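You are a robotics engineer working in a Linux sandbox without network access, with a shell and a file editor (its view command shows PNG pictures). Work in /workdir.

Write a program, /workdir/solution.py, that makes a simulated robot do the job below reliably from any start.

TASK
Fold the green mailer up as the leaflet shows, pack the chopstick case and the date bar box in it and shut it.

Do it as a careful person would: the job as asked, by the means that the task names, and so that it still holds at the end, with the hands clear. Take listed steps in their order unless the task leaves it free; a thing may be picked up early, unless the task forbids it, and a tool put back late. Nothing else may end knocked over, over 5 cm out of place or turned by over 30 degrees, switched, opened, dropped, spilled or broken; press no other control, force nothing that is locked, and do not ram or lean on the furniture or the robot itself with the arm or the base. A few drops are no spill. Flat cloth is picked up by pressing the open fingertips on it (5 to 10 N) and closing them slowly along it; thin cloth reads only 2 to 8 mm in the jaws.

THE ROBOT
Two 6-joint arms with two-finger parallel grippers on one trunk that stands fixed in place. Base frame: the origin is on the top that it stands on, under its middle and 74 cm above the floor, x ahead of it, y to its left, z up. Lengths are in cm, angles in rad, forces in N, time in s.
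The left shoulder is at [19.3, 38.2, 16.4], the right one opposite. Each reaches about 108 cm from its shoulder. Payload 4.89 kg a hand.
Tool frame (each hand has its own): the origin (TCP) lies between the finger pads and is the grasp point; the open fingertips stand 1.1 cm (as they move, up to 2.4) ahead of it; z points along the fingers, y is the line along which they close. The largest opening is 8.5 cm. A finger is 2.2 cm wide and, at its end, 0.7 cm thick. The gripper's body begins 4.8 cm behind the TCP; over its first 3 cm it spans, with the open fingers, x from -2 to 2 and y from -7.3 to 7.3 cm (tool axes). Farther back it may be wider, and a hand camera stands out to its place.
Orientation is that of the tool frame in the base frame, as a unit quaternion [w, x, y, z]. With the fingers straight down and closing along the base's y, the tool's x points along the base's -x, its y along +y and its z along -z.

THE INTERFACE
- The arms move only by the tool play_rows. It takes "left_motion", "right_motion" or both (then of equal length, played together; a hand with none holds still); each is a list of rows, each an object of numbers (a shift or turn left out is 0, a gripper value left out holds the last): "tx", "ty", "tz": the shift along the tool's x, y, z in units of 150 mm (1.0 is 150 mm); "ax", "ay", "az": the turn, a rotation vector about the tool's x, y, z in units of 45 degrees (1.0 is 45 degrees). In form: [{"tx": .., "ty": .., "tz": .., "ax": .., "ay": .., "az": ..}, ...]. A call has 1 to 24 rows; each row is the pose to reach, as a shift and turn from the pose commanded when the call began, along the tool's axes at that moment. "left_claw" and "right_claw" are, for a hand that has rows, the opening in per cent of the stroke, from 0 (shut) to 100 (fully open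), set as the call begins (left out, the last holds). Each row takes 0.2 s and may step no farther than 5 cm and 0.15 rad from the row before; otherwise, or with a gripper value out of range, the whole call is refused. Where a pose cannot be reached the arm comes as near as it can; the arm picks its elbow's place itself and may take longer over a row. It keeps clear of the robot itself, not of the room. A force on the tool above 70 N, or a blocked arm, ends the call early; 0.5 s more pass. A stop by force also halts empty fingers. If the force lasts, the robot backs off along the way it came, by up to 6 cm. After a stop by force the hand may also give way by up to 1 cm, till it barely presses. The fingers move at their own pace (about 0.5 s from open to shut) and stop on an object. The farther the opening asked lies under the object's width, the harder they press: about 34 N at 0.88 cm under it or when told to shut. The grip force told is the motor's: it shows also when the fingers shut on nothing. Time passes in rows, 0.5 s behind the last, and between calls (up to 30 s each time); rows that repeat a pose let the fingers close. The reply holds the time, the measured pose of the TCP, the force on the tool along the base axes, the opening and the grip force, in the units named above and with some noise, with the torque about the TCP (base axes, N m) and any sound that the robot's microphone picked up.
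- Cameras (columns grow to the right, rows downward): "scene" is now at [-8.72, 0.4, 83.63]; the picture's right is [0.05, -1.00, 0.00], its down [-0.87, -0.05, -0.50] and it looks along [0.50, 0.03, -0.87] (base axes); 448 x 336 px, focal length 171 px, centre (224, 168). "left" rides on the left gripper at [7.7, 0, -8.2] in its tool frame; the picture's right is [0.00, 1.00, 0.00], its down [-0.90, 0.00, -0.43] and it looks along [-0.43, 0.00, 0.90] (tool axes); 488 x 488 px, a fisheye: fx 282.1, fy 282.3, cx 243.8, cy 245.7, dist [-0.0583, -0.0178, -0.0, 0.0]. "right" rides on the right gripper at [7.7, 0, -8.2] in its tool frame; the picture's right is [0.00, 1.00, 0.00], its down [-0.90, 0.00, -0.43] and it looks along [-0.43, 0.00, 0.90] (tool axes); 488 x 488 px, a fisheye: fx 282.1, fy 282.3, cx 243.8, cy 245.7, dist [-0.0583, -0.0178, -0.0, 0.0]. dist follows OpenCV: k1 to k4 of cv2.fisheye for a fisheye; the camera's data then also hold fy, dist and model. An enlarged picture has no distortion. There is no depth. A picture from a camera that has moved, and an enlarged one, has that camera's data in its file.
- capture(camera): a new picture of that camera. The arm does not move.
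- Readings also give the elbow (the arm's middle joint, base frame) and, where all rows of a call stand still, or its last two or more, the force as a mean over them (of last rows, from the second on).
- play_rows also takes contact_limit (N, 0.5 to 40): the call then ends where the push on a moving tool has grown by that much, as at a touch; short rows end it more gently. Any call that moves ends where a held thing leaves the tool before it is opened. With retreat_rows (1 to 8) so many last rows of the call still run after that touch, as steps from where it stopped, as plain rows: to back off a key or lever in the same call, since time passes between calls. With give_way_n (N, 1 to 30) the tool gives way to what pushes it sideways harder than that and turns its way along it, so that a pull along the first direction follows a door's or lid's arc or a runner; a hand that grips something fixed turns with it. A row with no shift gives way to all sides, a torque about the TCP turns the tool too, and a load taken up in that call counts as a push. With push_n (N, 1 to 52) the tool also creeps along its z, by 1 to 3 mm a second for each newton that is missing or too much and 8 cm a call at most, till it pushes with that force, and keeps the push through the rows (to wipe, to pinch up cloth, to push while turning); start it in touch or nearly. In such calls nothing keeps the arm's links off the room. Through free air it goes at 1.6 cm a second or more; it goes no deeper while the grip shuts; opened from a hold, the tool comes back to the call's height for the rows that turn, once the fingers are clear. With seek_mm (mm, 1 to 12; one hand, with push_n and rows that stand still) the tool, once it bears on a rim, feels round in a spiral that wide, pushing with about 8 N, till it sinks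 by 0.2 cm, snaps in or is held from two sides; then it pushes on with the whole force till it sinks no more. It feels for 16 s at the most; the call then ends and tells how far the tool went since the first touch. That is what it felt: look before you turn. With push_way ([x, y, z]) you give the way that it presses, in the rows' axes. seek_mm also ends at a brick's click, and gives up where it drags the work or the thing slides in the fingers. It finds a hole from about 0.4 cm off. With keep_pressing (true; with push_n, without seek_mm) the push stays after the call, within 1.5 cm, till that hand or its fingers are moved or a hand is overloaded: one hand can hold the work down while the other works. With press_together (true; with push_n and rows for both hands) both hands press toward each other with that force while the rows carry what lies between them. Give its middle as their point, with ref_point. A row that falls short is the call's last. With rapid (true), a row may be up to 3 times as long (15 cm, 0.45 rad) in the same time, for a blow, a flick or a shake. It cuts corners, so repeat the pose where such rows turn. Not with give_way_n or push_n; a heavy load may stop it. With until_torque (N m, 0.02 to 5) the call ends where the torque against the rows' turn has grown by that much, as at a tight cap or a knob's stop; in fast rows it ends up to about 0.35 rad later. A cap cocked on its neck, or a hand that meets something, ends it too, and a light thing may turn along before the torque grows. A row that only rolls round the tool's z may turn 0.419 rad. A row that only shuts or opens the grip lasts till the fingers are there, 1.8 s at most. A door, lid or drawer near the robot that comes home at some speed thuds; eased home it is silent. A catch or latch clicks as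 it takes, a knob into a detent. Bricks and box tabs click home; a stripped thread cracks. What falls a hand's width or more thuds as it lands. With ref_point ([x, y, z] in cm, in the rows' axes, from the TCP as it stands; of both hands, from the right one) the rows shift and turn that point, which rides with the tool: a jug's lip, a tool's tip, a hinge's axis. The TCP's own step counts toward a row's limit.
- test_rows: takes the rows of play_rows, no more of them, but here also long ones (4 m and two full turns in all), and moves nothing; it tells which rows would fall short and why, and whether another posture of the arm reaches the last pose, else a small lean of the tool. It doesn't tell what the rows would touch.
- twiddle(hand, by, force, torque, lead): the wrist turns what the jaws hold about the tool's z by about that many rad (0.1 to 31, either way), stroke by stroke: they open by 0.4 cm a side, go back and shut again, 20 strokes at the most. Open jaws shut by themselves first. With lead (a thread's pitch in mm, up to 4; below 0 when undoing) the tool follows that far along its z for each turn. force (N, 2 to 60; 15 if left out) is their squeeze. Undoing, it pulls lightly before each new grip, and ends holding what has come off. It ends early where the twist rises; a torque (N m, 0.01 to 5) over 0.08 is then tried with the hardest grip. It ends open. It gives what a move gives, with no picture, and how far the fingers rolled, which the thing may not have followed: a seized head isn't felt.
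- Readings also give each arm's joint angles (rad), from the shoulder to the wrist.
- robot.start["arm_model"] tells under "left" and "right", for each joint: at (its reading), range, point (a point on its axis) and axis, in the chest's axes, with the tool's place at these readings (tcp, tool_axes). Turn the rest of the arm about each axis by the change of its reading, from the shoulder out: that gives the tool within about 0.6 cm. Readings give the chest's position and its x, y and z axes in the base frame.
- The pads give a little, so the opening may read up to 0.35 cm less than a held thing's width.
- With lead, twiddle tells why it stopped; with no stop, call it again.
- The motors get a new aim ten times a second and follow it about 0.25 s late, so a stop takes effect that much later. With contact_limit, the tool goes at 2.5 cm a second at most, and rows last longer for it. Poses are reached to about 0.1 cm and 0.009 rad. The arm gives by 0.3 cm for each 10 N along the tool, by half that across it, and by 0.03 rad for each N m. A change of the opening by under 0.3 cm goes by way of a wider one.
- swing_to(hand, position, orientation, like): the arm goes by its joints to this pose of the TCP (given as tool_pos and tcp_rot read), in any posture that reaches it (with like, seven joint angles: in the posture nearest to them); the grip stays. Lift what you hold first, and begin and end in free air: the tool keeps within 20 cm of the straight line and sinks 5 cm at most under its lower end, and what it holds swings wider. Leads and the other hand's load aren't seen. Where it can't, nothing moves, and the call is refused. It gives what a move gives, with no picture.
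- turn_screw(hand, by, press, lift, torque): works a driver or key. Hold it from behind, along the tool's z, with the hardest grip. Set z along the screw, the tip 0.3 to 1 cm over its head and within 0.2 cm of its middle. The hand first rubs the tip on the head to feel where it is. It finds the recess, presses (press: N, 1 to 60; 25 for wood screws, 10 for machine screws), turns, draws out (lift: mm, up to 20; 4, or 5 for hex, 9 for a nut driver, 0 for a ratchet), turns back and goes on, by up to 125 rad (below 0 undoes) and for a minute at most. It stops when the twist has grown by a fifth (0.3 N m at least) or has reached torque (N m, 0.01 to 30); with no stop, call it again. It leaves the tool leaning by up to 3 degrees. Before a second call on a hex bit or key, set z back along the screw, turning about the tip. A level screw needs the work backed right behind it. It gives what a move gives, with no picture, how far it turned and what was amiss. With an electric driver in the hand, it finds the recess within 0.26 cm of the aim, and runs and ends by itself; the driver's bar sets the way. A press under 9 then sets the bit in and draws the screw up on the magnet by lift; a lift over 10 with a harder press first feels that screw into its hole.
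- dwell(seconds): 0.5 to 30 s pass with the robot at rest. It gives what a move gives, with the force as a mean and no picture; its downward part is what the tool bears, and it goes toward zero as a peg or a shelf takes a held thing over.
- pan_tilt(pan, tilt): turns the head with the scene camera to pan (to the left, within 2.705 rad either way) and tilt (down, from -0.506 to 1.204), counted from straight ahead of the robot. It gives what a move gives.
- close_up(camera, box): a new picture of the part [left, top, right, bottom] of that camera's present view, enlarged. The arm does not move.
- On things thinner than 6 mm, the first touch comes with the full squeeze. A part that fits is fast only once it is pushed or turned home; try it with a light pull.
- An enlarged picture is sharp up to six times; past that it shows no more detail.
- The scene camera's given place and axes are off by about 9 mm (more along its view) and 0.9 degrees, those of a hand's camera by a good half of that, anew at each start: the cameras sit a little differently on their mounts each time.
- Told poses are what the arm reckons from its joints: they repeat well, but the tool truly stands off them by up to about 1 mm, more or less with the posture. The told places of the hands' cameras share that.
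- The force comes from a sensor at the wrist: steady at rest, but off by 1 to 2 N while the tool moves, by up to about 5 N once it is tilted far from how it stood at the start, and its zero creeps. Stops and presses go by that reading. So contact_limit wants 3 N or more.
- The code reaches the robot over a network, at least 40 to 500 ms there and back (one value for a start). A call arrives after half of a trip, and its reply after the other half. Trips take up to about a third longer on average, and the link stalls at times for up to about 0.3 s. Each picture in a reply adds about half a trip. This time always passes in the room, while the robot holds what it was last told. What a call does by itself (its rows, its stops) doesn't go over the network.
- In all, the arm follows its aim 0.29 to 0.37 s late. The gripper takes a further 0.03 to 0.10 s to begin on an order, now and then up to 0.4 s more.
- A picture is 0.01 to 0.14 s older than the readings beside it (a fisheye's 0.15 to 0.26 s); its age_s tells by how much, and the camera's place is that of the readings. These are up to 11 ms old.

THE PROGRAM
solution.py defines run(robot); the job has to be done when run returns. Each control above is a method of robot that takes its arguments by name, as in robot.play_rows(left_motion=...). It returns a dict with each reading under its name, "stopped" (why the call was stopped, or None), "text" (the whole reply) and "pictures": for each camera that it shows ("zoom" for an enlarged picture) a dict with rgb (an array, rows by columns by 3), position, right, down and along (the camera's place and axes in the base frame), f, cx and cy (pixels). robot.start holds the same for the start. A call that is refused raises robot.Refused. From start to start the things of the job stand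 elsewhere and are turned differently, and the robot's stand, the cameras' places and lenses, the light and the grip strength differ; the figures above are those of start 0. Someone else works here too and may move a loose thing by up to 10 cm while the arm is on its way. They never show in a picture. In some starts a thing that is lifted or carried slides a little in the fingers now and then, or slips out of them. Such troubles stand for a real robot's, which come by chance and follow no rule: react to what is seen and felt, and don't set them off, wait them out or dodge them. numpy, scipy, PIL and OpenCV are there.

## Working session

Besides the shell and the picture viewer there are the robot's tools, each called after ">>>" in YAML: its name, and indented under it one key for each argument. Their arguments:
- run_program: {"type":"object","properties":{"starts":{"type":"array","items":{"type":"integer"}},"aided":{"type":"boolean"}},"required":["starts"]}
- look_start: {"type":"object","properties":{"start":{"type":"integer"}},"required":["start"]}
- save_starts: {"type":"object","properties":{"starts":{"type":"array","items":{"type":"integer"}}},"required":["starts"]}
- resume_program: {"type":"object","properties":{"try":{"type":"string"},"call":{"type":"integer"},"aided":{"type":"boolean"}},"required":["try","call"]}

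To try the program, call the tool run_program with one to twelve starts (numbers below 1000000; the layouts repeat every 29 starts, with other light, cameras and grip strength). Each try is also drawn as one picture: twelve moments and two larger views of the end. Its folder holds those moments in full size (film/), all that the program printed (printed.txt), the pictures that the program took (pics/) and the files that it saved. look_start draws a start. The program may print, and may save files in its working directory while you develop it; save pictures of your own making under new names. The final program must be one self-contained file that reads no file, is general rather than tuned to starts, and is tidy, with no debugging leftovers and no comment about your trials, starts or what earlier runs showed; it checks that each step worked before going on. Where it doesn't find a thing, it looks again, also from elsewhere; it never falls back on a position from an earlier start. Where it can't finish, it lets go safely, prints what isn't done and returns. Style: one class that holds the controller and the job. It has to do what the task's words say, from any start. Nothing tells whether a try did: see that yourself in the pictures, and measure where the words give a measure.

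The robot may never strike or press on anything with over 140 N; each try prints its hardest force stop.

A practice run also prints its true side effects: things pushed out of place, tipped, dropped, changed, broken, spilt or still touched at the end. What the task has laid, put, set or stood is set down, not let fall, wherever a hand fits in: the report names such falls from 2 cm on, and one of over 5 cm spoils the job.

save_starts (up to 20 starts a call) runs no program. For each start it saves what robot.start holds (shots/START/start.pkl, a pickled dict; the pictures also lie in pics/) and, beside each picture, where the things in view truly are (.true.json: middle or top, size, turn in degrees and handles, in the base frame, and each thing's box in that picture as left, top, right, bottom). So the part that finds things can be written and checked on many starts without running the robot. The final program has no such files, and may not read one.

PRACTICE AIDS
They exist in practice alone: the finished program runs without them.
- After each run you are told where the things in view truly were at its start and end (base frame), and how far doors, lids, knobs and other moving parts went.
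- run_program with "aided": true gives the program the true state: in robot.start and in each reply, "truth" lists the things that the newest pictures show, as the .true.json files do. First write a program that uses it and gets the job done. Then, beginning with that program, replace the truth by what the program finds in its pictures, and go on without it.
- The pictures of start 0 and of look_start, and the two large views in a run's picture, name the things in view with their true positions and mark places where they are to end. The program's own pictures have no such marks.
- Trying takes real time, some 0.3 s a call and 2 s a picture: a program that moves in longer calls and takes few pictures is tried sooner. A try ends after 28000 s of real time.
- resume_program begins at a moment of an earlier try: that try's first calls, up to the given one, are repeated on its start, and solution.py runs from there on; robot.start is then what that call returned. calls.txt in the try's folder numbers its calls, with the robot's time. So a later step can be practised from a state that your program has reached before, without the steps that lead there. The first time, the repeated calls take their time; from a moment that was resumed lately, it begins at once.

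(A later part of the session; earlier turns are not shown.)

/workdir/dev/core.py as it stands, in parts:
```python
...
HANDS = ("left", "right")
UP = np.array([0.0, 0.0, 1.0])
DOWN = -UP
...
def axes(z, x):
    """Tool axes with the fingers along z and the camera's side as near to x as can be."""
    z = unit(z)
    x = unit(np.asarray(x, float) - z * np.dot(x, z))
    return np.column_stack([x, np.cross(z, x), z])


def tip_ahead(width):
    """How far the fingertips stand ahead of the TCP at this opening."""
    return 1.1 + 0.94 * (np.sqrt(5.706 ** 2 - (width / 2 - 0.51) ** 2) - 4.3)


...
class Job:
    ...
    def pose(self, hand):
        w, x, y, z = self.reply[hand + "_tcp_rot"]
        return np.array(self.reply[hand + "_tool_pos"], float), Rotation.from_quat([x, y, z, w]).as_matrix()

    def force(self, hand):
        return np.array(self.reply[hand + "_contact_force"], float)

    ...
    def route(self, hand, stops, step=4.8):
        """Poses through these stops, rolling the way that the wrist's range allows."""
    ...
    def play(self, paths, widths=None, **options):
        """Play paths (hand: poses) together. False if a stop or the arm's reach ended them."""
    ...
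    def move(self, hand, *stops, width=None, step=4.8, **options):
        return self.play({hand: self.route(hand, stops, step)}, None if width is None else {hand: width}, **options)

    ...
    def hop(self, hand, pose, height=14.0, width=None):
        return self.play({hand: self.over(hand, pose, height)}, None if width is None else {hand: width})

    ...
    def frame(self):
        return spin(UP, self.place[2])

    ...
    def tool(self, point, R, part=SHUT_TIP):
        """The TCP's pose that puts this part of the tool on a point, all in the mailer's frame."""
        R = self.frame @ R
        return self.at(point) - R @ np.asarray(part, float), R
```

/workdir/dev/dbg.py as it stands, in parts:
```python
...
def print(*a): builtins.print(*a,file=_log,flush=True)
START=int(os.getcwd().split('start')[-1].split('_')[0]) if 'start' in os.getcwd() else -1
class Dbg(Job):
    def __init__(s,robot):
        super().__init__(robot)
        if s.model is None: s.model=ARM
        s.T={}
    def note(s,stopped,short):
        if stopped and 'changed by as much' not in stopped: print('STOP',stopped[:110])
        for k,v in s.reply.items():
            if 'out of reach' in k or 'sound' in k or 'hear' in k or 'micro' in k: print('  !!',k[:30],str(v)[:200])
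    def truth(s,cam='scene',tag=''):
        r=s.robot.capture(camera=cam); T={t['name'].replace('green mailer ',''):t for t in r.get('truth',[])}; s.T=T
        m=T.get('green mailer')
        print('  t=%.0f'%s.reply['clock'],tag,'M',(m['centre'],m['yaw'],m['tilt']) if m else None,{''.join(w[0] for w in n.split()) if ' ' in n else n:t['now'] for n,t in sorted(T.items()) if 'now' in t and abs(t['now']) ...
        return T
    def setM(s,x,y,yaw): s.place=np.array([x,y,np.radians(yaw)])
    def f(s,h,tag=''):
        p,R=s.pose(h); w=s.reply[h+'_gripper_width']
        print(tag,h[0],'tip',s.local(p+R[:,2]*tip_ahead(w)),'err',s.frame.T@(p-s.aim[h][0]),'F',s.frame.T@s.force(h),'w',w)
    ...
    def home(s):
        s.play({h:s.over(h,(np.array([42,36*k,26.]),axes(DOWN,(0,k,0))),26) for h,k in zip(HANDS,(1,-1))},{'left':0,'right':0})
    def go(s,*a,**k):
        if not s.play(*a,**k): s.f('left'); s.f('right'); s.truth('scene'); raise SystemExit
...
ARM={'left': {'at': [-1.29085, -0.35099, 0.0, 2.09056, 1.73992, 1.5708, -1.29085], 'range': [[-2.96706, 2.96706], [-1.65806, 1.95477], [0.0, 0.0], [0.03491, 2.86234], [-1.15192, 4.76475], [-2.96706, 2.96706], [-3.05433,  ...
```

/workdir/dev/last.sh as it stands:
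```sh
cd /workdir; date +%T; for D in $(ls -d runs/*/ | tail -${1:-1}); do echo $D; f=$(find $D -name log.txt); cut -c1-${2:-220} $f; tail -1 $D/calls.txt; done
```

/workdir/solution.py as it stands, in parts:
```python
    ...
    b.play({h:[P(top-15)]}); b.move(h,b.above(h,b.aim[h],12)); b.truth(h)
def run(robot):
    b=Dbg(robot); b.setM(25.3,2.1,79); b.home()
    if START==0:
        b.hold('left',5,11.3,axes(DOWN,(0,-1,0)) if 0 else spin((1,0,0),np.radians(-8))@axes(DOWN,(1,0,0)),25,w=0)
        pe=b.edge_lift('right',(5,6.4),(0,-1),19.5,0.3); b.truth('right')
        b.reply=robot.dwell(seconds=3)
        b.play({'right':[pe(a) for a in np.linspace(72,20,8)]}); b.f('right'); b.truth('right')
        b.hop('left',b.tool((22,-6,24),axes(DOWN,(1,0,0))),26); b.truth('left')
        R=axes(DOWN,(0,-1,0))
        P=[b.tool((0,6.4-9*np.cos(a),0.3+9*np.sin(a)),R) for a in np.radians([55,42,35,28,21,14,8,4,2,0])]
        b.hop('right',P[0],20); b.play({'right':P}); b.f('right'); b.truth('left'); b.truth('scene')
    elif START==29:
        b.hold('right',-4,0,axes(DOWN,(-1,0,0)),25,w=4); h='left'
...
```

>>> run_program:
  starts: [0,29,58]
  aided: true

```text
start 0: the program ran to its end; ended at 34 s after 17 calls; force stops 0; side effects: parcel is still touched; parcel flap is still touched; picture: runs/019_start0/film.png
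truly, at the start (base frame, cm): green mailer middle [25.3, 2.1, 0.2], turned 79.0 degrees; chopstick case middle [20.5, -36.6, 1.0], turned 145.0 degrees; green mailer inside top [24.9, 2.2, 0.3], turned 79.0 degrees; date bar box middle [19.1, 33.5, 1.0], turned 45.0 degrees; green mailer left front ear middle [32.4, -12.4, 0.2], turned to -0.0 degrees (shut 90.0, open 0.0); green mailer front wall middle [34.9, 0.3, 0.2], turned to 0.0 degrees (shut 90.0, open 0.0)
truly, at the end (base frame, cm): green mailer middle [25.1, 2.1, 0.2], turned 79.0 degrees; chopstick case middle [20.5, -36.6, 1.0], turned 145.0 degrees; green mailer inside top [24.7, 2.2, 0.4], turned 79.0 degrees; date bar box middle [19.1, 33.5, 1.0], turned 45.0 degrees; green mailer front wall middle [34.6, 0.3, 1.0], turned to 12.7 degrees (shut 90.0, open 0.0); green mailer back wall middle [15.6, 3.9, 0.7], turned to 9.6 degrees (shut 90.0, open 0.0); green mailer right outer wall middle [27.7, 15.5, 0.3], turned to 0.7 degrees (shut 90.0, open 0.0); green mailer left outer wall middle [22.6, -11.4, 0.3], turned to 0.7 degrees (shut 90.0, open 0.0); green mailer right front ear middle [36.9, 12.9, 1.0], turned to -0.0 degrees (shut 90.0, open 0.0); green mailer left front ear middle [32.1, -12.3, 1.0], turned to -0.0 degrees (shut 90.0, open 0.0); green mailer right wall top middle [28.4, 19.2, 0.3], turned to -0.0 degrees (shut 90.0, open 0.0); green mailer left wall top middle [21.9, -15.0, 0.3], turned to -0.0 degrees (shut 90.0, open 0.0); green mailer right back ear middle [18.1, 16.5, 0.7], turned to 0.2 degrees (shut 90.0, open 0.0); green mailer left back ear middle [13.3, -8.8, 0.7], turned to 0.0 degrees (shut 90.0, open 0.0); green mailer right inner wall middle [29.0, 22.7, 0.4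], turned to -0.0 degrees (shut 90.0, open 0.0); green mailer left inner wall middle [21.2, -18.6, 0.4], turned to -0.0 degrees (shut 90.0, open 0.0)
truly, parts that move: green mailer left front ear turns from 90 (shut) to 0 (open) degrees: -0 at the start, -0 to -0 on the way, -0 at the end; green mailer front wall turns from 90 (shut) to 0 (open) degrees: 0 at the start, 0 to 29 on the way, 12.7 at the end; green mailer right inner wall turns from 90 (shut) to 0 (open) degrees: 0 at the start, 0 to 0 on the way, -0 at the end; green mailer right wall top turns from 90 (shut) to 0 (open) degrees: 0 at the start, 0 to 0 on the way, -0 at the end; green mailer right front ear turns from 90 (shut) to 0 (open) degrees: -0 at the start, -0 to -0 on the way, -0 at the end; green mailer right outer wall turns from 90 (shut) to 0 (open) degrees: 0 at the start, 0 to 1.8 on the way, 0.7 at the end; green mailer left inner wall turns from 90 (shut) to 0 (open) degrees: 0 at the start, 0 to 0 on the way, -0 at the end; green mailer left wall top turns from 90 (shut) to 0 (open) degrees: 0 at the start, 0 to 0 on the way, -0 at the end

start 29: the program ran to its end; ended at 40 s after 24 calls; force stops 0; side effects: parcel is still touched; picture: runs/019_start29/film.png
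truly, at the start (base frame, cm): green mailer middle [25.3, 2.1, 0.2], turned 79.0 degrees; chopstick case middle [20.5, -36.6, 1.0], turned 145.0 degrees; green mailer inside top [24.9, 2.2, 0.3], turned 79.0 degrees; date bar box middle [19.1, 33.5, 1.0], turned 45.0 degrees
truly, at the end (base frame, cm): green mailer middle [25.3, 2.1, 0.2], turned 79.0 degrees; chopstick case middle [20.5, -36.6, 1.0], turned 145.0 degrees; green mailer inside top [24.9, 2.2, 0.3], turned 79.0 degrees; date bar box middle [19.1, 33.5, 1.0], turned 45.0 degrees; green mailer right wall top middle [28.2, 17.3, 5.0], turned to 8.6 degrees (shut 90.0, open 0.0); green mailer right inner wall middle [27.8, 14.9, 7.2], turned to 91.4 degrees (shut 90.0, open 0.0); green mailer right outer wall middle [27.7, 14.7, 2.4], turned to 42.6 degrees (shut 90.0, open 0.0); green mailer left outer wall middle [22.8, -11.4, 0.2], turned to 0.0 degrees (shut 90.0, open 0.0); green mailer front wall middle [34.9, 0.3, 0.2], turned to 0.0 degrees (shut 90.0, open 0.0); green mailer back wall middle [15.7, 3.9, 0.2], turned to 0.0 degrees (shut 90.0, open 0.0); green mailer right front ear middle [37.2, 12.9, 0.2], turned to 0.0 degrees (shut 90.0, open 0.0); green mailer right back ear middle [18.3, 16.5, 0.2], turned to 0.0 degrees (shut 90.0, open 0.0); green mailer left back ear middle [13.5, -8.8, 0.2], turned to 0.0 degrees (shut 90.0, open 0.0); green mailer left front ear middle [32.4, -12.4, 0.2], turned to 0.0 degrees (shut 90.0, open 0.0); green mailer left wall top middle [22.1, -15.0, 0.2], turned to -0.0 degrees (shut 90.0, open 0.0); green mailer left inner wall middle [21.4, -18.6, 0.2], turned to -0.0 degrees (shut 90.0, open 0.0)
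truly, parts that move: green mailer right inner wall turns from 90 (shut) to 0 (open) degrees: 0 at the start, 0 to 154.4 on the way, 91.4 at the end; green mailer right wall top turns from 90 (shut) to 0 (open) degrees: 0 at the start, 0 to 20.1 on the way, 8.6 at the end; green mailer right front ear turns from 90 (shut) to 0 (open) degrees: -0 at the start, -0 to -0 on the way, 0 at the end; green mailer right outer wall turns from 90 (shut) to 0 (open) degrees: 0 at the start, 0 to 89.6 on the way, 42.6 at the end; green mailer left front ear turns from 90 (shut) to 0 (open) degrees: -0 at the start, -0 to -0 on the way, 0 at the end; green mailer right back ear turns from 90 (shut) to 0 (open) degrees: 0 at the start, 0 to 0 on the way, 0 at the end; green mailer left outer wall turns from 90 (shut) to 0 (open) degrees: 0 at the start, 0 to 0 on the way, 0 at the end; green mailer front wall turns from 90 (shut) to 0 (open) degrees: 0 at the start, 0 to 0 on the way, 0 at the end

start 58: the program ran to its end; ended at 44 s after 20 calls; force stops 0; side effects: parcel is still touched; picture: runs/019_start58/film.png
truly, at the start (base frame, cm): green mailer middle [25.3, 2.1, 0.2], turned 79.0 degrees; chopstick case middle [20.5, -36.6, 1.0], turned 145.0 degrees; green mailer inside top [24.9, 2.2, 0.3], turned 79.0 degrees; date bar box middle [19.1, 33.5, 1.0], turned 45.0 degrees; green mailer left front ear middle [32.4, -12.4, 0.2], turned to -0.0 degrees (shut 90.0, open 0.0); green mailer front wall middle [34.9, 0.3, 0.2], turned to 0.0 degrees (shut 90.0, open 0.0); green mailer left outer wall middle [22.8, -11.4, 0.2], turned to 0.0 degrees (shut 90.0, open 0.0); green mailer left wall top middle [22.1, -15.0, 0.2], turned to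 0.0 degrees (shut 90.0, open 0.0); green mailer left inner wall middle [21.4, -18.6, 0.2], turned to 0.0 degrees (shut 90.0, open 0.0); green mailer right front ear middle [37.2, 12.9, 0.2], turned to -0.0 degrees (shut 90.0, open 0.0)
truly, at the end (base frame, cm): green mailer middle [24.3, 5.4, 0.2], turned 77.0 degrees; chopstick case middle [20.5, -36.6, 1.0], turned 145.0 degrees; green mailer inside top [23.9, 5.5, 0.3], turned 77.0 degrees; date bar box middle [19.1, 33.5, 1.0], turned 45.0 degrees; green mailer back wall middle [14.8, 7.7, 0.2], turned to 0.0 degrees (shut 90.0, open 0.0); green mailer left front ear middle [27.7, -8.5, 3.4], turned to 12.6 degrees (shut 90.0, open 0.0); green mailer front wall middle [31.3, 3.8, 3.4], turned to 76.1 degrees (shut 90.0, open 0.0); green mailer right outer wall middle [27.5, 18.8, 0.2], turned to 0.7 degrees (shut 90.0, open 0.0); green mailer right back ear middle [17.9, 20.2, 0.2], turned to 1.4 degrees (shut 90.0, open 0.0); green mailer left outer wall middle [21.1, -7.9, 0.2], turned to 0.2 degrees (shut 90.0, open 0.0); green mailer left wall top middle [20.3, -11.5, 0.2], turned to 1.3 degrees (shut 90.0, open 0.0); green mailer left back ear middle [12.0, -4.9, 0.2], turned to 0.0 degrees (shut 90.0, open 0.0); green mailer lid middle [5.5, 9.9, 0.2], turned to -0.0 degrees (shut 90.0, open 0.0); green mailer right front ear middle [34.3, 16.3, 3.3], turned to -1.3 degrees (shut 90.0, open 0.0); green mailer right wall top middle [28.3, 22.4, 0.2], turned to 1.1 degrees (shut 90.0, open 0.0); green mailer left inner wall middle [19.5, -15.0, 0.3], turned to 1.2 degrees (shut 90.0, open 0.0)
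truly, parts that move: green mailer left front ear turns from 90 (shut) to 0 (open) degrees: -0 at the start, -0 to 29.4 on the way, 12.6 at the end; green mailer front wall turns from 90 (shut) to 0 (open) degrees: 0 at the start, 0 to 131.5 on the way, 76.1 at the end; green mailer left outer wall turns from 90 (shut) to 0 (open) degrees: 0 at the start, -8.7 to 0.2 on the way, 0.2 at the end; green mailer left wall top turns from 90 (shut) to 0 (open) degrees: 0 at the start, 0 to 6.4 on the way, 1.3 at the end; green mailer left inner wall turns from 90 (shut) to 0 (open) degrees: 0 at the start, 0 to 1.5 on the way, 1.2 at the end; green mailer right front ear turns from 90 (shut) to 0 (open) degrees: -0 at the start, -1.9 to -0 on the way, -1.3 at the end; green mailer right inner wall turns from 90 (shut) to 0 (open) degrees: 0 at the start, 0 to 0 on the way, -0 at the end; green mailer right wall top turns from 90 (shut) to 0 (open) degrees: 0 at the start, 0 to 1.7 on the way, 1.1 at the end
```

```bash
cd /workdir && bash dev/last.sh 3
```

```text
13:17:42
runs/019_start0/
hold l tip [ 5.05 11.28  0.27] err [ 0.05 -0.01  0.84] F [ 5.49  4.23 24.2 ] w 0.0
edge r tip [  5.02 -14.2    0.08] err [ 0.02 -0.27  0.13] F [ 1.25 -7.5  -0.3 ] w 0.0
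lifted r tip [ 4.98 -8.55 13.8 ] err [-0.02 -0.25  0.22] F [-1.52 -6.31  4.2 ] w 0.0
75 r tip [ 4.95 -0.1  18.47] err [-0.04 -0.19  0.63] F [-4.14 -4.37 12.3 ] w 0.0
  t=19  M ([21.7, 2.7, 6.0], 79.0, 65) {'bw': 64.8, 'fw': 26.1, 'row': 1.8}
 r tip [  5.03 -13.22   5.76] err [ 0.03 -0.14  0.09] F [ 1.34 -3.2   1.9 ] w 0.0
  t=25  M ([25.2, 2.1, 1.4], 79.0, 12) {'bw': 11.6, 'fw': 14.6, 'row': 1.7}
  t=28  M ([24.9, 2.1, 1.7], 79.0, 14) {'bw': 19.0, 'fw': 12.7}
 r tip [ 0.01 -2.6   0.37] err [0.02 0.01 0.07] F [-0.23  0.16  0.5 ] w 0.0
  t=34  M ([25.1, 2.1, 0.2], 79.0, 1) {'bw': 9.6, 'fw': 12.7}
  t=34  M ([25.1, 2.1, 0.2], 79.0, 1) {'bw': 9.6, 'fw': 12.7}
17 34.1 s capture
runs/019_start29/
hold r tip [-3.98 -0.01  0.2 ] err [ 0.02 -0.01  0.77] F [-5.82  0.09 22.  ] w 4.07
edge l tip [25.27 -0.04 -0.02] err [ 0.19 -0.04  0.03] F [ 5.96 -0.78  3.1 ] w 0.0
lifted l tip [23.54 -0.03  4.59] err [ 0.28 -0.04  0.17] F [ 9.35 -0.42  5.2 ] w 0.0
75 l tip [20.73 -0.02  5.29] err [ 0.05 -0.04 -0.09] F [ 1.15 -0.69  0.3 ] w 0.0
  t=17  M ([25.3, 2.1, 0.2], 79.0, 0) {'riw': 63.8}
 l tip [15.08 -0.01  4.92] err [ 0.02 -0.01 -0.01] F [ 1.75 -0.07  0.3 ] w 0.0
  t=19  M ([25.3, 2.1, 0.2], 79.0, 0) {'riw': 116.1, 'row': 8.0, 'rwt': 12.1}
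 l tip [13.2  -0.01  1.05] err [ 0.01 -0.02  0.05] F [-1.34 -0.97  2.7 ] w 0.0
  t=21  M ([25.3, 2.1, 0.2], 79.0, 0) {'riw': 154.4, 'rwt': 19.8}
 l tip [22.29 -0.03  4.66] err [ 0.05 -0.04 -0.06] F [-0.06 -0.73 -0.1 ] w 0.0
  t=28  M ([25.3, 2.1, 0.2], 79.0, 0) {'riw': 90.8, 'rwt': 8.5}
edge l tip [18.87 -0.01  0.  ] err [ 0.46 -0.02  0.05] F [15.29  1.55  4.  ] w 0.0
lifted l tip [16.55 -0.03  5.05] err [ 0.2  -0.03  0.14] F [ 4.19 -0.61  2.2 ] w 0.0
75 l tip [13.44 -0.03  5.96] err [-0.01 -0.04 -0.04] F [ 1.64 -0.6   0.8 ] w 0.0
  t=37  M ([25.3, 2.1, 0.2], 79.0, 0) {'riw': 91.4, 'row': 73.9, 'rwt': 9.6}
 l tip [11.61 -0.01  6.2 ] err [ 0.03 -0.03 -0.05] F [ 1.47 -0.22 -1.1 ] w 0.0
  t=38  M ([25.3, 2.1, 0.2], 79.0, 0) {'riw': 91.4, 'row': 89.6, 'rwt': 8.7}
 l tip [17.83 -0.02  2.62] err [ 0.05 -0.03 -0.  ] F [-0.83 -0.47  0.4 ] w 0.0
  t=40  M ([25.3, 2.1, 0.2], 79.0, 0) {'riw': 91.4, 'row': 42.6, 'rwt': 8.6}
24 39.8 s capture
runs/019_start58/
hold l tip [4.02 5.02 0.18] err [0.03 0.02 0.71] F [ 1.3   4.33 24.4 ] w 7.68
edge r tip [  2.98 -14.18   0.07] err [-0.02 -0.4   0.12] F [  0.48 -11.93   0.4 ] w 0.0
lifted r tip [  2.98 -12.33   4.71] err [-0.01 -0.38  0.29] F [ -3.16 -11.51   4.5 ] w 0.0
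 r tip [-5.99 -3.8   4.57] err [0.01 0.01 0.08] F [-1.61 -3.27  0.7 ] w 0.0
  t=29  M ([25.3, 2.1, 0.2], 79.0, 0) {'fw': 76.1}
ear90 r tip [-11.95  -3.58   3.85] err [-0.66 -0.28  0.25] F [-25.21 -12.34   9.3 ] w 0.0
  t=35  M ([24.7, 3.6, 0.5], 76.0, 2) {'fw': 107.8, 'lfe': 29.4, 'low': -8.7, 'lwt': 6.4, 'rbe': 2.0, 'row': 2.0, 'rwt': 1.7}
ear r tip [-7.09 -4.94  3.47] err [-0.57 -0.08 -0.13] F [-20.51  -6.13   2.1 ] w 0.0
  t=37  M ([24.8, 5.7, 0.4], 79.0, 1) {'fw': 112.6, 'lfe': 16.3, 'liw': 1.5, 'low': -5.5, 'lwt': 3.4, 'rbe': 1.5, 'rfe': -1.9, 'row': 2.1, 'rwt': 1.1}
  t=43  M ([24.3, 5.4, 0.2], 77.0, 0) {'fw': 76.2, 'lfe': 12.6, 'liw': 1.2, 'lwt': 1.3, 'rbe': 1.4, 'rfe': -1.3, 'rwt': 1.1}
20 43.4 s capture
```

```bash
cd /workdir && cat > dev/steps.py <<'E'

CARD = 0.3
GIVE = 0.035
HALF_U, HALF_V, WALL = 10.33, 6.4, 6.7
U, V = np.array([1.0, 0.0, 0.0]), np.array([0.0, 1.0, 0.0])


class Trouble(Exception):
    """A step did not come out as it should."""


def arc(a, b, step):
    return np.radians(np.linspace(a, b, int(np.ceil(abs(b - a) / step)) + 1))


def leaning(u, v, camera):
    """Tool axes with the wrist leaning by these degrees toward u and v."""
    return axes(-np.array([np.tan(np.radians(u)), np.tan(np.radians(v)), 1.0]), camera)


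class Steps(Job):
    def hand(self, side):
        """The hand on this side (+1 or -1 along u) of the mailer."""
        return HANDS[int(side * np.sin(self.place[2]) < 0)]

    def must(self, done, what):
        if not done:
            raise Trouble(what)

    def run(self, hand, poses, width=None):
        self.must(self.play({hand: list(poses)}, None if width is None else {hand: width}), "a move was cut short")

    def reach(self, hand, pose, height=14.0, width=None):
        self.must(self.hop(hand, pose, height, width), "a move was cut short")

    def wait(self, seconds):
        self.reply = self.robot.dwell(seconds=seconds)

    def push(self, hand):
        return self.frame.T @ self.force(hand)

    def rise(self, hand, height, width=None):
        p, R = self.aim[hand]
        self.run(hand, [(np.r_[p[:2], max(p[2], height)], R)], width)

    def hold_down(self, hand, u, v, camera, width, force=26.0, height=14.0):
        R, tip = axes(DOWN, camera), (0, 0, tip_ahead(width))
        self.reach(hand, self.tool((u, v, CARD + 0.6), R, tip), height, width)
        idle = self.push(hand)[2]
        self.must(self.move(hand, self.tool((u, v, CARD - 0.04 * force), R, tip), step=0.28), "the press was cut short")
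        self.must(self.push(hand)[2] - idle > 0.6 * force, "nothing is under the holding fingers")

    def pry(self, hand, hinge, out, length, force, top=60, height=14.0):
        """Lift a flat panel by the friction of the shut fingers on its edge."""
        R = axes(DOWN, out)
        at = lambda r, z: self.tool(np.asarray(hinge, float) + out * (r + 1.1) + UP * z, R)
        self.reach(hand, at(length + 0.8, 0.5), height, 0)
        idle, r = self.push(hand) @ out, length - 0.1
        self.run(hand, [at(length + 0.75, 0.25), at(length + 0.6, 0.05), at(length + 0.4, -0.05), at(length + 0.15, -0.05), at(r, -0.05)])
        for _ in range(5):
            missing = force - (self.push(hand) @ out - idle)
            if abs(missing) < 0.15 * force:
                break
            r -= GIVE * missing
            self.run(hand, [at(r, -0.05)])
        self.must(abs(missing) < 0.3 * force, "the panel's edge was not felt")
        off = r + GIVE * (force - missing) - length
        self.place[:2] += (self.frame @ out)[:2] * off
        r -= off
        self.run(hand, [at(r * np.cos(a), r * np.sin(a) - 0.03) for a in np.radians([2, 5, 9, 14, 20, 27, 35, 43, 51, 60]) * top / 60])
        self.f(hand, 'pried off %.2f' % off)
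        a = np.radians(top)
        self.run(hand, [at((length + 0.6) * np.cos(a), (length + 0.6) * np.sin(a)), at(length + 0.7, length * np.sin(a))])

    def handle(self, u, slope=0.0, wall=90.0, camera=-U):
        """The pinch on the front wall, with the base sloping up from the back crease."""
        b, w = np.radians([slope, wall])
        along = np.array([0, -np.cos(w), np.sin(w)])
        return self.tool(np.array([u, HALF_V * (1 - 2 * np.cos(b)), 0.15 + 2 * HALF_V * np.sin(b)]) + 3.85 * along, axes(-along, camera))

    def pinch_front(self, side):
        hand, R = self.hand(side), axes(DOWN, side * U)
        pad = lambda a, gap=0.0: self.tool((4 * side, -HALF_V - WALL * np.cos(a) - 0.15 * np.sin(a) - gap + 2.5, min(WALL * np.sin(a) - 1.1, 4.0)), R, (0, 0, tip_ahead(5)))
        self.reach(hand, pad(np.radians(20), 0.6), 9.0, 5)
        self.run(hand, [pad(a) for a in arc(20, 70, 8)] + [self.handle(4 * side, camera=side * U)])
        self.run(hand, [self.aim[hand]] * 3, 0)

    def slide(self, side, place, slope=1.5):
        start, poses = self.place.copy(), []
        way = np.asarray(place, float) - start
        n = int(np.ceil(max(np.linalg.norm(way[:2]) / 1.2, abs(way[2]) / 0.04, 1)))
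        for k in range(n + 1):
            self.place = start + way * k / n
            poses.append(self.handle(4 * side, slope, camera=side * U))
        self.run(self.hand(side), poses)

    def raise_back(self, side):
        grip, free = self.hand(side), self.hand(-side)
        handle = lambda slope: self.handle(4 * side, slope, camera=side * U)
        self.run(grip, [handle(0)])
        self.hold_down(free, -5.5 * side, 10.4, V, 6)
        self.run(grip, [handle(a) for a in np.linspace(0, 76, 17)]); self.f(grip, 'base up'); self.truth()
        self.wait(3)
        self.run(grip, [handle(a) for a in np.linspace(76, 30, 8)]); self.f(grip, 'base 30')
        self.rise(free, 14); self.truth()
        self.slide(side, self.place + [8.5, 0, 0], 30)
        R = leaning(0, 25, -side * U)
        front = R[:, 1] * np.sign(-R[1, 1])

        def behind(angle, gap=0.0):
            a = np.radians(angle)
            return self.tool(np.array([-12.6 * side, HALF_V + 16 * np.cos(a) + 0.15 * np.sin(a), 0.15 + 16 * np.sin(a)]) - front * (0.75 + gap), R)
        self.reach(free, behind(16, 3.2), 20, 0)
        self.run(grip, [handle(a) for a in np.linspace(30, 0, 8)]); self.f(grip, 'base 0'); self.truth()
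        self.run(free, [behind(16, g) for g in (2, 1, 0)]); self.f(free, 'behind')
        lid = np.linspace(16, 90, 18)
        slopes = np.interp(lid, [16, 30, 45, 65, 90], [0, 10, 25, 38, 45])
        self.must(self.play({free: [behind(a) for a in lid], grip: [handle(a) for a in slopes]}), "a move was cut short")
        self.f(grip, 'V'); self.f(free); self.truth()
        self.wait(6)
        self.run(grip, [handle(a) for a in np.linspace(45, 1.5, 8)])
        self.run(free, [behind(a) for a in np.linspace(90, 52, 6)]); self.truth()
        p, R = self.aim[free]
        self.run(free, [(p + self.frame @ U * -9 * side, R)])

    def fold_front(self, side):
        hand, R = self.hand(side), axes(DOWN, -V)
        self.hold_down(self.hand(-side), -5 * side, 3, -V, 6, 22)

        def against(a):
            if a <= np.pi / 2:
                return self.tool((6 * side, -HALF_V - WALL * np.cos(a) - 0.15 * np.sin(a) - 1.1, WALL * np.sin(a) - 1.0), R)
            return self.tool((6 * side, -HALF_V - 5.7 * np.cos(a) - 0.15 * np.sin(a) - 1.1, 0.15 + 5.7 * np.sin(a) - 0.15 * np.cos(a)), R)
        self.reach(hand, against(np.radians(22)), 11, 0)
        self.run(hand, [against(a) for a in arc(22, 135, 10)]); self.f(hand, 'over')
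        self.wait(6)
        self.run(hand, [against(a) for a in arc(135, 60, 15)])
E
python3 - <<'E'
s=open('/workdir/dev/dbg.py').read()
s=s.replace('class Dbg(Job)','class Dbg(Steps)')
a=s.index('    def go(s'); b=s.index('ARM=')
s=s[:a]+'''    def must(s,done,what):
        if not done:
            print('FAILED',what); s.f('left'); s.f('right'); s.truth('scene'); raise Trouble(what)
'''+s[b:]
s=s.replace('''        super().__init__(robot)
        if s.model is None: s.model=ARM
''','''        if 'chest position' not in robot.start: robot.start.update(robot.dwell(seconds=0.5))
        super().__init__(robot)
        if s.model is None: s.model=ARM
''')
s=s.replace("def setM(s,x,y,yaw): s.place=np.array([x,y,np.radians(yaw)])","""def setM(s,x,y,yaw): s.place=np.array([x,y,np.radians(yaw)],float)
    def sync(s,cam='scene'):
        m=s.truth(cam)['green mailer']; print('  est',s.place[:2],np.degrees(s.place[2])); s.setM(*m['centre'][:2],m['yaw'])""")
s+='''
def run(robot):
    try: main(Dbg(robot),robot)
    except Trouble: pass
'''
open('/workdir/dev/dbg.py','w').write(s)
E
cat > dev/mk.sh <<'E'
cd /workdir; cat dev/core.py dev/steps.py dev/dbg.py - > solution.py; python3 -c "import ast;ast.parse(open('solution.py').read())"; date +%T
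E
bash dev/mk.sh <<'E'
def main(b,robot):
    b.setM(25.3,2.1,79); b.home()
    if START==0:
        b.hold_down('left',3.5,2.2,U,6)
        b.pry('right',(2.5,-6.4,0),-V,6.7,12); b.truth('right')
        b.pinch_front(-1); b.f('right','pinch'); b.rise('left',14); b.f('right'); b.truth()
        b.slide(-1,(30,0,np.pi/2)); b.truth()
        b.raise_back(-1)
        b.slide(-1,(30,0,np.pi/2)); b.run('right',[b.handle(-4)]); b.run('right',[b.aim['right']]*2,5); b.rise('right',12); b.truth()
        b.fold_front(-1); b.truth()
        b.rise('right',14); b.rise('left',14); b.truth()
    elif START==29:
        h='left'; R=axes(DOWN,U)
        b.hold_down('right',-4,0,-U,4)
        b.pry(h,(17.72,0,0),U,6.6,9); b.truth(h)
        def ag(a,H,L,d=1.0):
            if a<=np.pi/2: return b.tool((H+L*np.cos(a)+.15*np.sin(a)+1.1,0,max(L*np.sin(a)-d,0.1)),R)
            return b.tool((H+(L-d)*np.cos(a)+.15*np.sin(a)+1.1,0,0.15+(L-d)*np.sin(a)-.3*np.cos(a)),R)
        b.run(h,[ag(a,17.72,6.6) for a in arc(18,180,10)]); b.f(h); b.truth(h); b.wait(4)
        b.run(h,[ag(a,17.72,6.6) for a in arc(180,70,20)]); b.truth(h)
        b.reach(h,b.tool((19.7,0,0.3),R),8)
        b.run(h,[b.tool((19.3,0,0.1),R),b.tool((18.9,0,0.05),R)]+[b.tool((10.33+1.1+7.35*np.cos(a)+.1*np.sin(a),0,0.05+6.6*np.sin(a)),R) for a in np.radians([0,2,5,9,14,20,28,36,45,55,65,75,85,92])]); b.f(h); b.truth(h); b.wait(2)
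        b.run(h,[b.tool((10.33+1.1+7.35*np.cos(a)+.1*np.sin(a),0,0.05+6.6*np.sin(a)),R) for a in arc(90,30,15)]); b.truth(h)
        w=4
        def st(uo,z,tilt): # outer pad's tip at (uo,z)
            T=leaning(tilt,0,-V); k=np.sign(T[0,1]); return b.tool((uo,0,z),T,(0,k*w/2,tip_ahead(w)))
        # outer pad's tip pushes the outer wall at r=5.3
        P=lambda a,tilt,r=5.3: st(10.33+r*np.cos(np.radians(a))+.15*np.sin(np.radians(a)),0.15+r*np.sin(np.radians(a))-.15*np.cos(np.radians(a)),tilt)
        b.reach(h,st(17.8,3.2,45),16,w); b.truth('right')
        b.run(h,[P(a,t) for a,t in ((38,45),(50,45),(60,42),(70,38),(80,34),(88,30))]); b.f(h); b.truth('right')
        b.run(h,[P(89,t,r) for t,r in ((24,5.1),(18,4.8),(12,4.4),(6,4.0),(0,3.6))]); b.f(h); b.truth('right')
        b.run(h,[b.tool((10.0,0,3.5),axes(DOWN,-V))]*1+[b.tool((10.0,0,3.5),axes(DOWN,-V))]*4,0); b.f(h); print(b.reply['text'][-300:]); b.truth('right')
        b.run(h,[b.aim[h]]*3,4); b.truth('right'); b.rise(h,16); b.truth('right')
    else:
        h='right'
        b.hold_down('left',4,5,V,7)
        b.pry(h,(3,-6.4,0),-V,6.7,12)
        R=axes(DOWN,-V)
        def ag(a):
            a=np.radians(a)
            if a<=np.pi/2: return b.tool((-6,-6.4-6.7*np.cos(a)-.15*np.sin(a)-1.1,6.7*np.sin(a)-1),R)
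            return b.tool((-6,-6.4-5.7*np.cos(a)-.15*np.sin(a)-1.1,.15+5.7*np.sin(a)-.15*np.cos(a)),R)
        ins=lambda a: b.tool((-6,-6.4-5.7*np.cos(np.radians(a))+.15*np.sin(np.radians(a))+1.1,.15+5.7*np.sin(np.radians(a))+.15*np.cos(np.radians(a))),R)
        b.run(h,[ag(20)]+[ag(a) for a in np.linspace(20,135,12)]); b.wait(6); b.run(h,[ag(a) for a in np.linspace(135,60,6)]); b.truth(h)
        b.reach(h,ins(95),11); b.wait(.5); b.f(h)
        for a in (68,55,35):
            b.run(h,[ins(x) for x in np.linspace(95,a,6)]); b.wait(.5); b.f(h); b.truth(h); b.run(h,[ins(x) for x in np.linspace(a,95,4)]); b.truth(h)
        b.reach(h,ag(30),11); b.run(h,[ag(a) for a in np.linspace(30,92,7)]); b.wait(.5); b.f(h); b.run(h,[ag(a) for a in np.linspace(92,40,5)]); b.truth(h)
        b.rise('left',20); b.setM(0,0,0)
        b.play({'left':b.route('left',[b.tool((45,14,10),axes(DOWN,(-1,0,0)))]),'right':b.route('right',[b.tool((45,-9,18),axes((0,1,-0.1),UP))])},{'left':0,'right':8.5})
        for xd in ((-1,0,0),(0,-1,0)):
            b.move('left',(b.aim['left'][0],axes(DOWN,xd))); b.wait(.5)
            r=robot.close_up(camera='right',box=[124,20,364,260]); print(b.pose('left'))
E
```

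```text
13:28:09
```

>>> run_program:
  starts: [0,29,58]
  aided: true

```text
start 0: the program ran to its end; ended at 108 s after 55 calls; force stops 0; side effects: none; picture: runs/020_start0/film.png
truly, at the start (base frame, cm): green mailer middle [25.3, 2.1, 0.2], turned 79.0 degrees; chopstick case middle [20.5, -36.6, 1.0], turned 145.0 degrees; green mailer inside top [24.9, 2.2, 0.3], turned 79.0 degrees; date bar box middle [19.1, 33.5, 1.0], turned 45.0 degrees; green mailer left front ear middle [32.4, -12.4, 0.2], turned to -0.0 degrees (shut 90.0, open 0.0); green mailer front wall middle [34.9, 0.3, 0.2], turned to 0.0 degrees (shut 90.0, open 0.0)
truly, at the end (base frame, cm): green mailer middle [27.8, 0.0, 0.2], turned 88.0 degrees; chopstick case middle [20.5, -36.6, 1.0], turned 145.0 degrees; green mailer inside top [27.4, 0.0, 0.3], turned 88.0 degrees; date bar box middle [19.1, 33.5, 1.0], turned 45.0 degrees; green mailer lid middle [15.7, 0.5, 11.7], turned to 0.5 degrees (shut 90.0, open 0.0); green mailer right lid wing middle [16.1, 12.2, 11.9], turned to 1.4 degrees (shut 90.0, open 0.0); green mailer front wall middle [36.4, -0.3, 2.7], turned to 49.5 degrees (shut 90.0, open 0.0); green mailer back wall middle [19.9, 0.3, 3.2], turned to 63.3 degrees (shut 90.0, open 0.0); green mailer left front ear middle [35.8, -13.1, 2.6], turned to -0.0 degrees (shut 90.0, open 0.0); green mailer right back ear middle [20.4, 13.2, 3.0], turned to 0.2 degrees (shut 90.0, open 0.0); green mailer right outer wall middle [28.3, 13.7, 0.2], turned to 0.3 degrees (shut 90.0, open 0.0); green mailer right front ear middle [36.8, 12.6, 2.6], turned to 0.0 degrees (shut 90.0, open 0.0); green mailer tuck flap middle [11.6, 0.6, 20.0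], turned to -0.0 degrees (shut 90.0, open 0.0); green mailer right wall top middle [28.4, 17.4, 0.2], turned to -0.0 degrees (shut 90.0, open 0.0); green mailer left lid wing middle [15.2, -11.2, 11.8], turned to 0.1 degrees (shut 90.0, open 0.0); green mailer left outer wall middle [27.3, -13.7, 0.2], turned to 0.4 degrees (shut 90.0, open 0.0)
truly, parts that move: green mailer left front ear turns from 90 (shut) to 0 (open) degrees: -0 at the start, -0 to -0 on the way, -0 at the end; green mailer front wall turns from 90 (shut) to 0 (open) degrees: 0 at the start, 0 to 90 on the way, 49.5 at the end; green mailer right inner wall turns from 90 (shut) to 0 (open) degrees: 0 at the start, 0 to 0 on the way, -0 at the end; green mailer right wall top turns from 90 (shut) to 0 (open) degrees: 0 at the start, 0 to 0 on the way, -0 at the end; green mailer right front ear turns from 90 (shut) to 0 (open) degrees: -0 at the start, -0 to -0 on the way, 0 at the end; green mailer right outer wall turns from 90 (shut) to 0 (open) degrees: 0 at the start, 0 to 1.6 on the way, 0.3 at the end; green mailer left inner wall turns from 90 (shut) to 0 (open) degrees: 0 at the start, 0 to 0 on the way, -0 at the end; green mailer left wall top turns from 90 (shut) to 0 (open) degrees: 0 at the start, 0 to 0 on the way, -0 at the end

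start 29: the program ran to its end; ended at 53 s after 29 calls; force stops 0; side effects: parcel is still touched; parcel right side is still touched; picture: runs/020_start29/film.png
truly, at the start (base frame, cm): green mailer middle [25.3, 2.1, 0.2], turned 79.0 degrees; chopstick case middle [20.5, -36.6, 1.0], turned 145.0 degrees; green mailer inside top [24.9, 2.2, 0.3], turned 79.0 degrees; date bar box middle [19.1, 33.5, 1.0], turned 45.0 degrees
truly, at the end (base frame, cm): green mailer middle [25.4, 2.1, 0.2], turned 79.0 degrees; chopstick case middle [20.5, -36.6, 1.0], turned 145.0 degrees; green mailer inside top [25.0, 2.2, 0.3], turned 79.0 degrees; date bar box middle [19.1, 33.5, 1.0], turned 45.0 degrees; green mailer right wall top middle [27.5, 13.3, 7.1], turned to 12.0 degrees (shut 90.0, open 0.0); green mailer right inner wall middle [26.9, 10.1, 7.2], turned to 91.4 degrees (shut 90.0, open 0.0); green mailer right outer wall middle [27.4, 12.8, 3.5], turned to 80.6 degrees (shut 90.0, open 0.0); green mailer left outer wall middle [22.8, -11.3, 0.2], turned to 0.0 degrees (shut 90.0, open 0.0); green mailer front wall middle [34.9, 0.3, 0.2], turned to 0.0 degrees (shut 90.0, open 0.0); green mailer back wall middle [15.8, 3.9, 0.2], turned to 0.0 degrees (shut 90.0, open 0.0); green mailer right front ear middle [37.2, 13.0, 0.2], turned to 0.0 degrees (shut 90.0, open 0.0); green mailer right back ear middle [18.3, 16.6, 0.2], turned to 0.0 degrees (shut 90.0, open 0.0); green mailer left front ear middle [32.4, -12.3, 0.2], turned to 0.0 degrees (shut 90.0, open 0.0); green mailer left back ear middle [13.5, -8.7, 0.2], turned to 0.0 degrees (shut 90.0, open 0.0); green mailer left wall top middle [22.1, -15.0, 0.2],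 turned to -0.0 degrees (shut 90.0, open 0.0); green mailer left inner wall middle [21.4, -18.5, 0.2], turned to -0.0 degrees (shut 90.0, open 0.0)
truly, parts that move: green mailer right inner wall turns from 90 (shut) to 0 (open) degrees: 0 at the start, 0 to 154.2 on the way, 91.4 at the end; green mailer right wall top turns from 90 (shut) to 0 (open) degrees: 0 at the start, 0 to 25.8 on the way, 12 at the end; green mailer right front ear turns from 90 (shut) to 0 (open) degrees: -0 at the start, -0 to -0 on the way, 0 at the end; green mailer right outer wall turns from 90 (shut) to 0 (open) degrees: 0 at the start, -0.1 to 92.9 on the way, 80.6 at the end; green mailer left front ear turns from 90 (shut) to 0 (open) degrees: -0 at the start, -0 to -0 on the way, 0 at the end; green mailer right back ear turns from 90 (shut) to 0 (open) degrees: 0 at the start, 0 to 0 on the way, 0 at the end; green mailer left outer wall turns from 90 (shut) to 0 (open) degrees: 0 at the start, 0 to 0 on the way, 0 at the end; green mailer front wall turns from 90 (shut) to 0 (open) degrees: 0 at the start, 0 to 0 on the way, 0 at the end

start 58: the program ran to its end; ended at 73 s after 44 calls; force stops 0; side effects: none; picture: runs/020_start58/film.png
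truly, at the start (base frame, cm): green mailer middle [25.3, 2.1, 0.2], turned 79.0 degrees; chopstick case middle [20.5, -36.6, 1.0], turned 145.0 degrees; green mailer inside top [24.9, 2.2, 0.3], turned 79.0 degrees; date bar box middle [19.1, 33.5, 1.0], turned 45.0 degrees; green mailer left front ear middle [32.4, -12.4, 0.2], turned to -0.0 degrees (shut 90.0, open 0.0); green mailer front wall middle [34.9, 0.3, 0.2], turned to 0.0 degrees (shut 90.0, open 0.0); green mailer left outer wall middle [22.8, -11.4, 0.2], turned to 0.0 degrees (shut 90.0, open 0.0); green mailer left wall top middle [22.1, -15.0, 0.2], turned to 0.0 degrees (shut 90.0, open 0.0); green mailer left inner wall middle [21.4, -18.6, 0.2], turned to 0.0 degrees (shut 90.0, open 0.0); green mailer right front ear middle [37.2, 12.9, 0.2], turned to -0.0 degrees (shut 90.0, open 0.0)
truly, at the end (base frame, cm): green mailer middle [25.3, 2.0, 0.2], turned 79.0 degrees; green mailer inside top [25.0, 2.1, 0.3], turned 79.0 degrees; date bar box middle [19.1, 33.5, 1.0], turned 45.0 degrees; green mailer right front ear middle [34.9, 13.3, 3.2], turned to -0.0 degrees (shut 90.0, open 0.0); green mailer front wall middle [32.5, 0.6, 3.3], turned to 74.0 degrees (shut 90.0, open 0.0); green mailer right outer wall middle [27.9, 15.5, 0.2], turned to 0.0 degrees (shut 90.0, open 0.0); green mailer right wall top middle [28.6, 19.1, 0.2], turned to -0.0 degrees (shut 90.0, open 0.0); green mailer left front ear middle [30.1, -12.0, 3.2], turned to -0.0 degrees (shut 90.0, open 0.0); green mailer right inner wall middle [29.3, 22.7, 0.2], turned to -0.0 degrees (shut 90.0, open 0.0); green mailer left outer wall middle [22.7, -11.4, 0.2], turned to 0.0 degrees (shut 90.0, open 0.0); green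 mailer right back ear middle [18.3, 16.5, 0.2], turned to 0.0 degrees (shut 90.0, open 0.0); green mailer left wall top middle [22.0, -15.0, 0.2], turned to -0.0 degrees (shut 90.0, open 0.0); green mailer left inner wall middle [21.4, -18.6, 0.2], turned to -0.0 degrees (shut 90.0, open 0.0); green mailer back wall middle [15.8, 3.9, 0.2], turned to 0.0 degrees (shut 90.0, open 0.0); green mailer left back ear middle [13.5, -8.8, 0.2], turned to 0.0 degrees (shut 90.0, open 0.0); green mailer right lid wing middle [8.5, 17.2, 0.2], turned to 0.0 degrees (shut 90.0, open 0.0)
truly, parts that move: green mailer left front ear turns from 90 (shut) to 0 (open) degrees: -0 at the start, -0 to -0 on the way, -0 at the end; green mailer front wall turns from 90 (shut) to 0 (open) degrees: 0 at the start, 0 to 134 on the way, 74 at the end; green mailer left outer wall turns from 90 (shut) to 0 (open) degrees: 0 at the start, 0 to 0 on the way, 0 at the end; green mailer left wall top turns from 90 (shut) to 0 (open) degrees: 0 at the start, 0 to 0 on the way, -0 at the end; green mailer left inner wall turns from 90 (shut) to 0 (open) degrees: 0 at the start, 0 to 0 on the way, -0 at the end; green mailer right front ear turns from 90 (shut) to 0 (open) degrees: -0 at the start, -0 to -0 on the way, -0 at the end; green mailer right inner wall turns from 90 (shut) to 0 (open) degrees: 0 at the start, 0 to 0 on the way, -0 at the end; green mailer right wall top turns from 90 (shut) to 0 (open) degrees: 0 at the start, 0 to 0 on the way, -0 at the end
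```

```bash
cd /workdir && bash dev/last.sh 3
```

```text
13:31:44
runs/020_start0/
pried off -0.01 r tip [  2.49 -11.01   5.78] err [-0.01 -0.33  0.35] F [-1.95 -9.34  8.  ] w 0.0
  t=18  M ([25.3, 2.1, 0.2], 79.0, 0) {'fw': 25.4}
pinch r tip [-3.96 -6.44  4.13] err [ 0.03 -0.03  0.14] F [-0.23 -3.    0.5 ] w 0.29
STOP stopped in row 3 (left hand): the held thing left the tool; the commanded pose is now the measured one
 r tip [-3.94 -6.38  4.18] err [0.06 0.   0.19] F [ 0.49 -0.41  0.8 ] w 0.29
  t=28  M ([25.2, 2.1, 0.2], 79.0, 0) {'fw': 89.0}
  t=30  M ([29.9, 0.0, 0.3], 90.0, 2) {'bw': 1.5, 'fw': 87.6}
base up r tip [-4.01  3.26 16.55] err [-0.01 -0.03  0.14] F [ 0.4 -1.8 -4.4] w 0.29
  t=41  M ([25.2, -0.1, 6.4], 90.0, 75) {'bw': 75.2, 'fw': 15.2, 'row': 1.4}
base 30 r tip [-3.95 -4.75 10.63] err [ 0.05 -0.07  0.24] F [ 2.  -0.2  1.8] w 0.29
STOP stopped in row 3 (left hand): the held thing left the tool; the commanded pose is now the measured one
  t=50  M ([29.1, -0.1, 3.5], 90.0, 31) {'bw': 30.5, 'fw': 58.6}
base 0 r tip [-3.95 -6.36  4.29] err [0.04 0.02 0.3 ] F [ 0.6 -0.5  1.7] w 0.29
  t=59  M ([38.4, 0.0, 0.2], 90.0, 1) {'bw': 30.7, 'fw': 88.4}
behind l tip [12.68 22.59  4.26] err [0.09 0.09 0.01] F [ 0.9 -0.4 -1.1] w 0.0
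V r tip [-3.99 -2.73 13.19] err [ 0.01 -0.09  0.15] F [ 0.2 -0.9 -1.1] w 0.32
 l tip [12.73  7.3  15.89] err [0.14 0.07 0.06] F [ 0.1  0.5 -0.1] w 0.0
  t=65  M ([36.3, 0.0, 5.2], 90.0, 39) {'bw': 126.2, 'fw': 51.2, 'lid': 7.2, 'rlw': 4.4}
  t=76  M ([38.4, 0.0, 0.4], 90.0, 2) {'bw': 67.7, 'fw': 87.6, 'lid': 1.0}
  t=83  M ([27.8, 0.0, 0.2], 88.0, 0) {'bw': 63.3, 'fw': 49.6, 'rlw': 1.4}
over r tip [-6.03 -3.58  4.48] err [-0.03 -0.    0.19] F [-0.2  0.1  0.1] w 0.0
  t=104  M ([27.8, 0.0, 0.2], 88.0, 0) {'bw': 63.3, 'fw': 49.5, 'rlw': 1.4}
STOP stopped in row 3 (left hand): the held thing left the tool; the commanded pose is now the measured one
  t=108  M ([27.8, 0.0, 0.2], 88.0, 0) {'bw': 63.3, 'fw': 49.5, 'rlw': 1.4}
55 107.8 s capture
runs/020_start29/
pried off -0.05 l tip [22.1  -0.01  5.56] err [ 0.15 -0.01  0.2 ] F [7.38 1.33 8.1 ] w 0.0
  t=20  M ([25.3, 2.1, 0.2], 79.0, 0) {'riw': 22.8}
 l tip [13.28  0.01  0.55] err [0.05 0.01 0.1 ] F [0.59 0.11 6.  ] w 0.0
  t=25  M ([25.3, 2.1, 0.2], 79.0, 0) {'riw': 154.2, 'rwt': 25.8}
  t=32  M ([25.3, 2.1, 0.2], 79.0, 0) {'riw': 90.1}
 l tip [11.28 -0.02  6.58] err [-0.   -0.02 -0.07] F [ 1.75 -0.07  0.5 ] w 0.0
  t=37  M ([25.3, 2.1, 0.2], 79.0, 0) {'riw': 90.0, 'row': 92.9, 'rwt': 12.1}
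  t=41  M ([25.3, 2.1, 0.2], 79.0, 0) {'riw': 90.0, 'row': 49.3, 'rwt': 12.1}
  t=51  M ([25.3, 2.1, 0.2], 79.0, 0) {'riw': 90.0, 'row': 49.3, 'rwt': 12.1}
  !! left hand out of reach, approa row 6 (row 6: joint 6 at its end (1 is at the shoulder); short by 0.7 cm and 0.052 rad)
FAILED a move was cut short
 l tip [ 9.62 -0.05  6.39] err [0. 0. 0.] F [ 1.73  1.56 -0.1 ] w 4.0
 r tip [-3.88 -0.03  0.2 ] err [ 0.06 -0.03  0.92] F [-5.11  1.66 24.8 ] w 4.1
  t=53  M ([25.4, 2.1, 0.2], 79.0, 0) {'riw': 91.4, 'row': 80.7, 'rwt': 12.0}
29 53.1 s capture
runs/020_start58/
pried off 0.04 r tip [  2.99 -10.97   5.73] err [ 0.   -0.3   0.32] F [-2.76 -9.4   6.7 ] w 0.0
  t=31  M ([25.3, 2.0, 0.2], 79.0, 0) {'fw': 78.2}
 r tip [-5.98 -4.64  5.87] err [0.02 0.02 0.05] F [ 0.11 -0.59  0.4 ] w 0.0
 r tip [-5.95 -7.29  5.47] err [ 0.05  0.01 -0.02] F [-0.62  0.59 -0.6 ] w 0.0
  t=37  M ([25.3, 2.0, 0.2], 79.0, 0) {'fw': 67.9}
  t=38  M ([25.3, 2.0, 0.2], 79.0, 0) {'fw': 67.9}
 r tip [-5.98 -8.41  4.89] err [ 0.02  0.03 -0.02] F [ 0.51 -0.51 -0.2 ] w 0.0
  t=42  M ([25.3, 2.0, 0.2], 79.0, 0) {'fw': 55.4}
  t=43  M ([25.3, 2.0, 0.2], 79.0, 0) {'fw': 62.3}
 r tip [-6.01 -9.86  3.58] err [-0.01  0.03  0.04] F [0.49 0.1  1.1 ] w 0.0
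  t=47  M ([25.3, 2.0, 0.2], 79.0, 0) {'fw': 35.5}
  t=48  M ([25.3, 2.0, 0.2], 79.0, 0) {'fw': 58.1}
 r tip [-5.97 -7.44  5.84] err [ 0.03  0.01 -0.01] F [-0.02 -0.92  1.1 ] w 0.0
  t=55  M ([25.3, 2.0, 0.2], 79.0, 0) {'fw': 74.0}
STOP stopped in row 3 (left hand): the held thing left the tool; the commanded pose is now the measured one
(array([44.97, 14.02, 12.44]), array([[-1.  ,  0.  ,  0.01],
       [ 0.  ,  1.  , -0.01],
       [-0.01, -0.01, -1.  ]]))
(array([44.98, 14.  , 12.42]), array([[-0.  , -1.  ,  0.01],
       [-1.  ,  0.  , -0.  ],
       [ 0.  , -0.01, -1.  ]]))
44 73.2 s close_up
```

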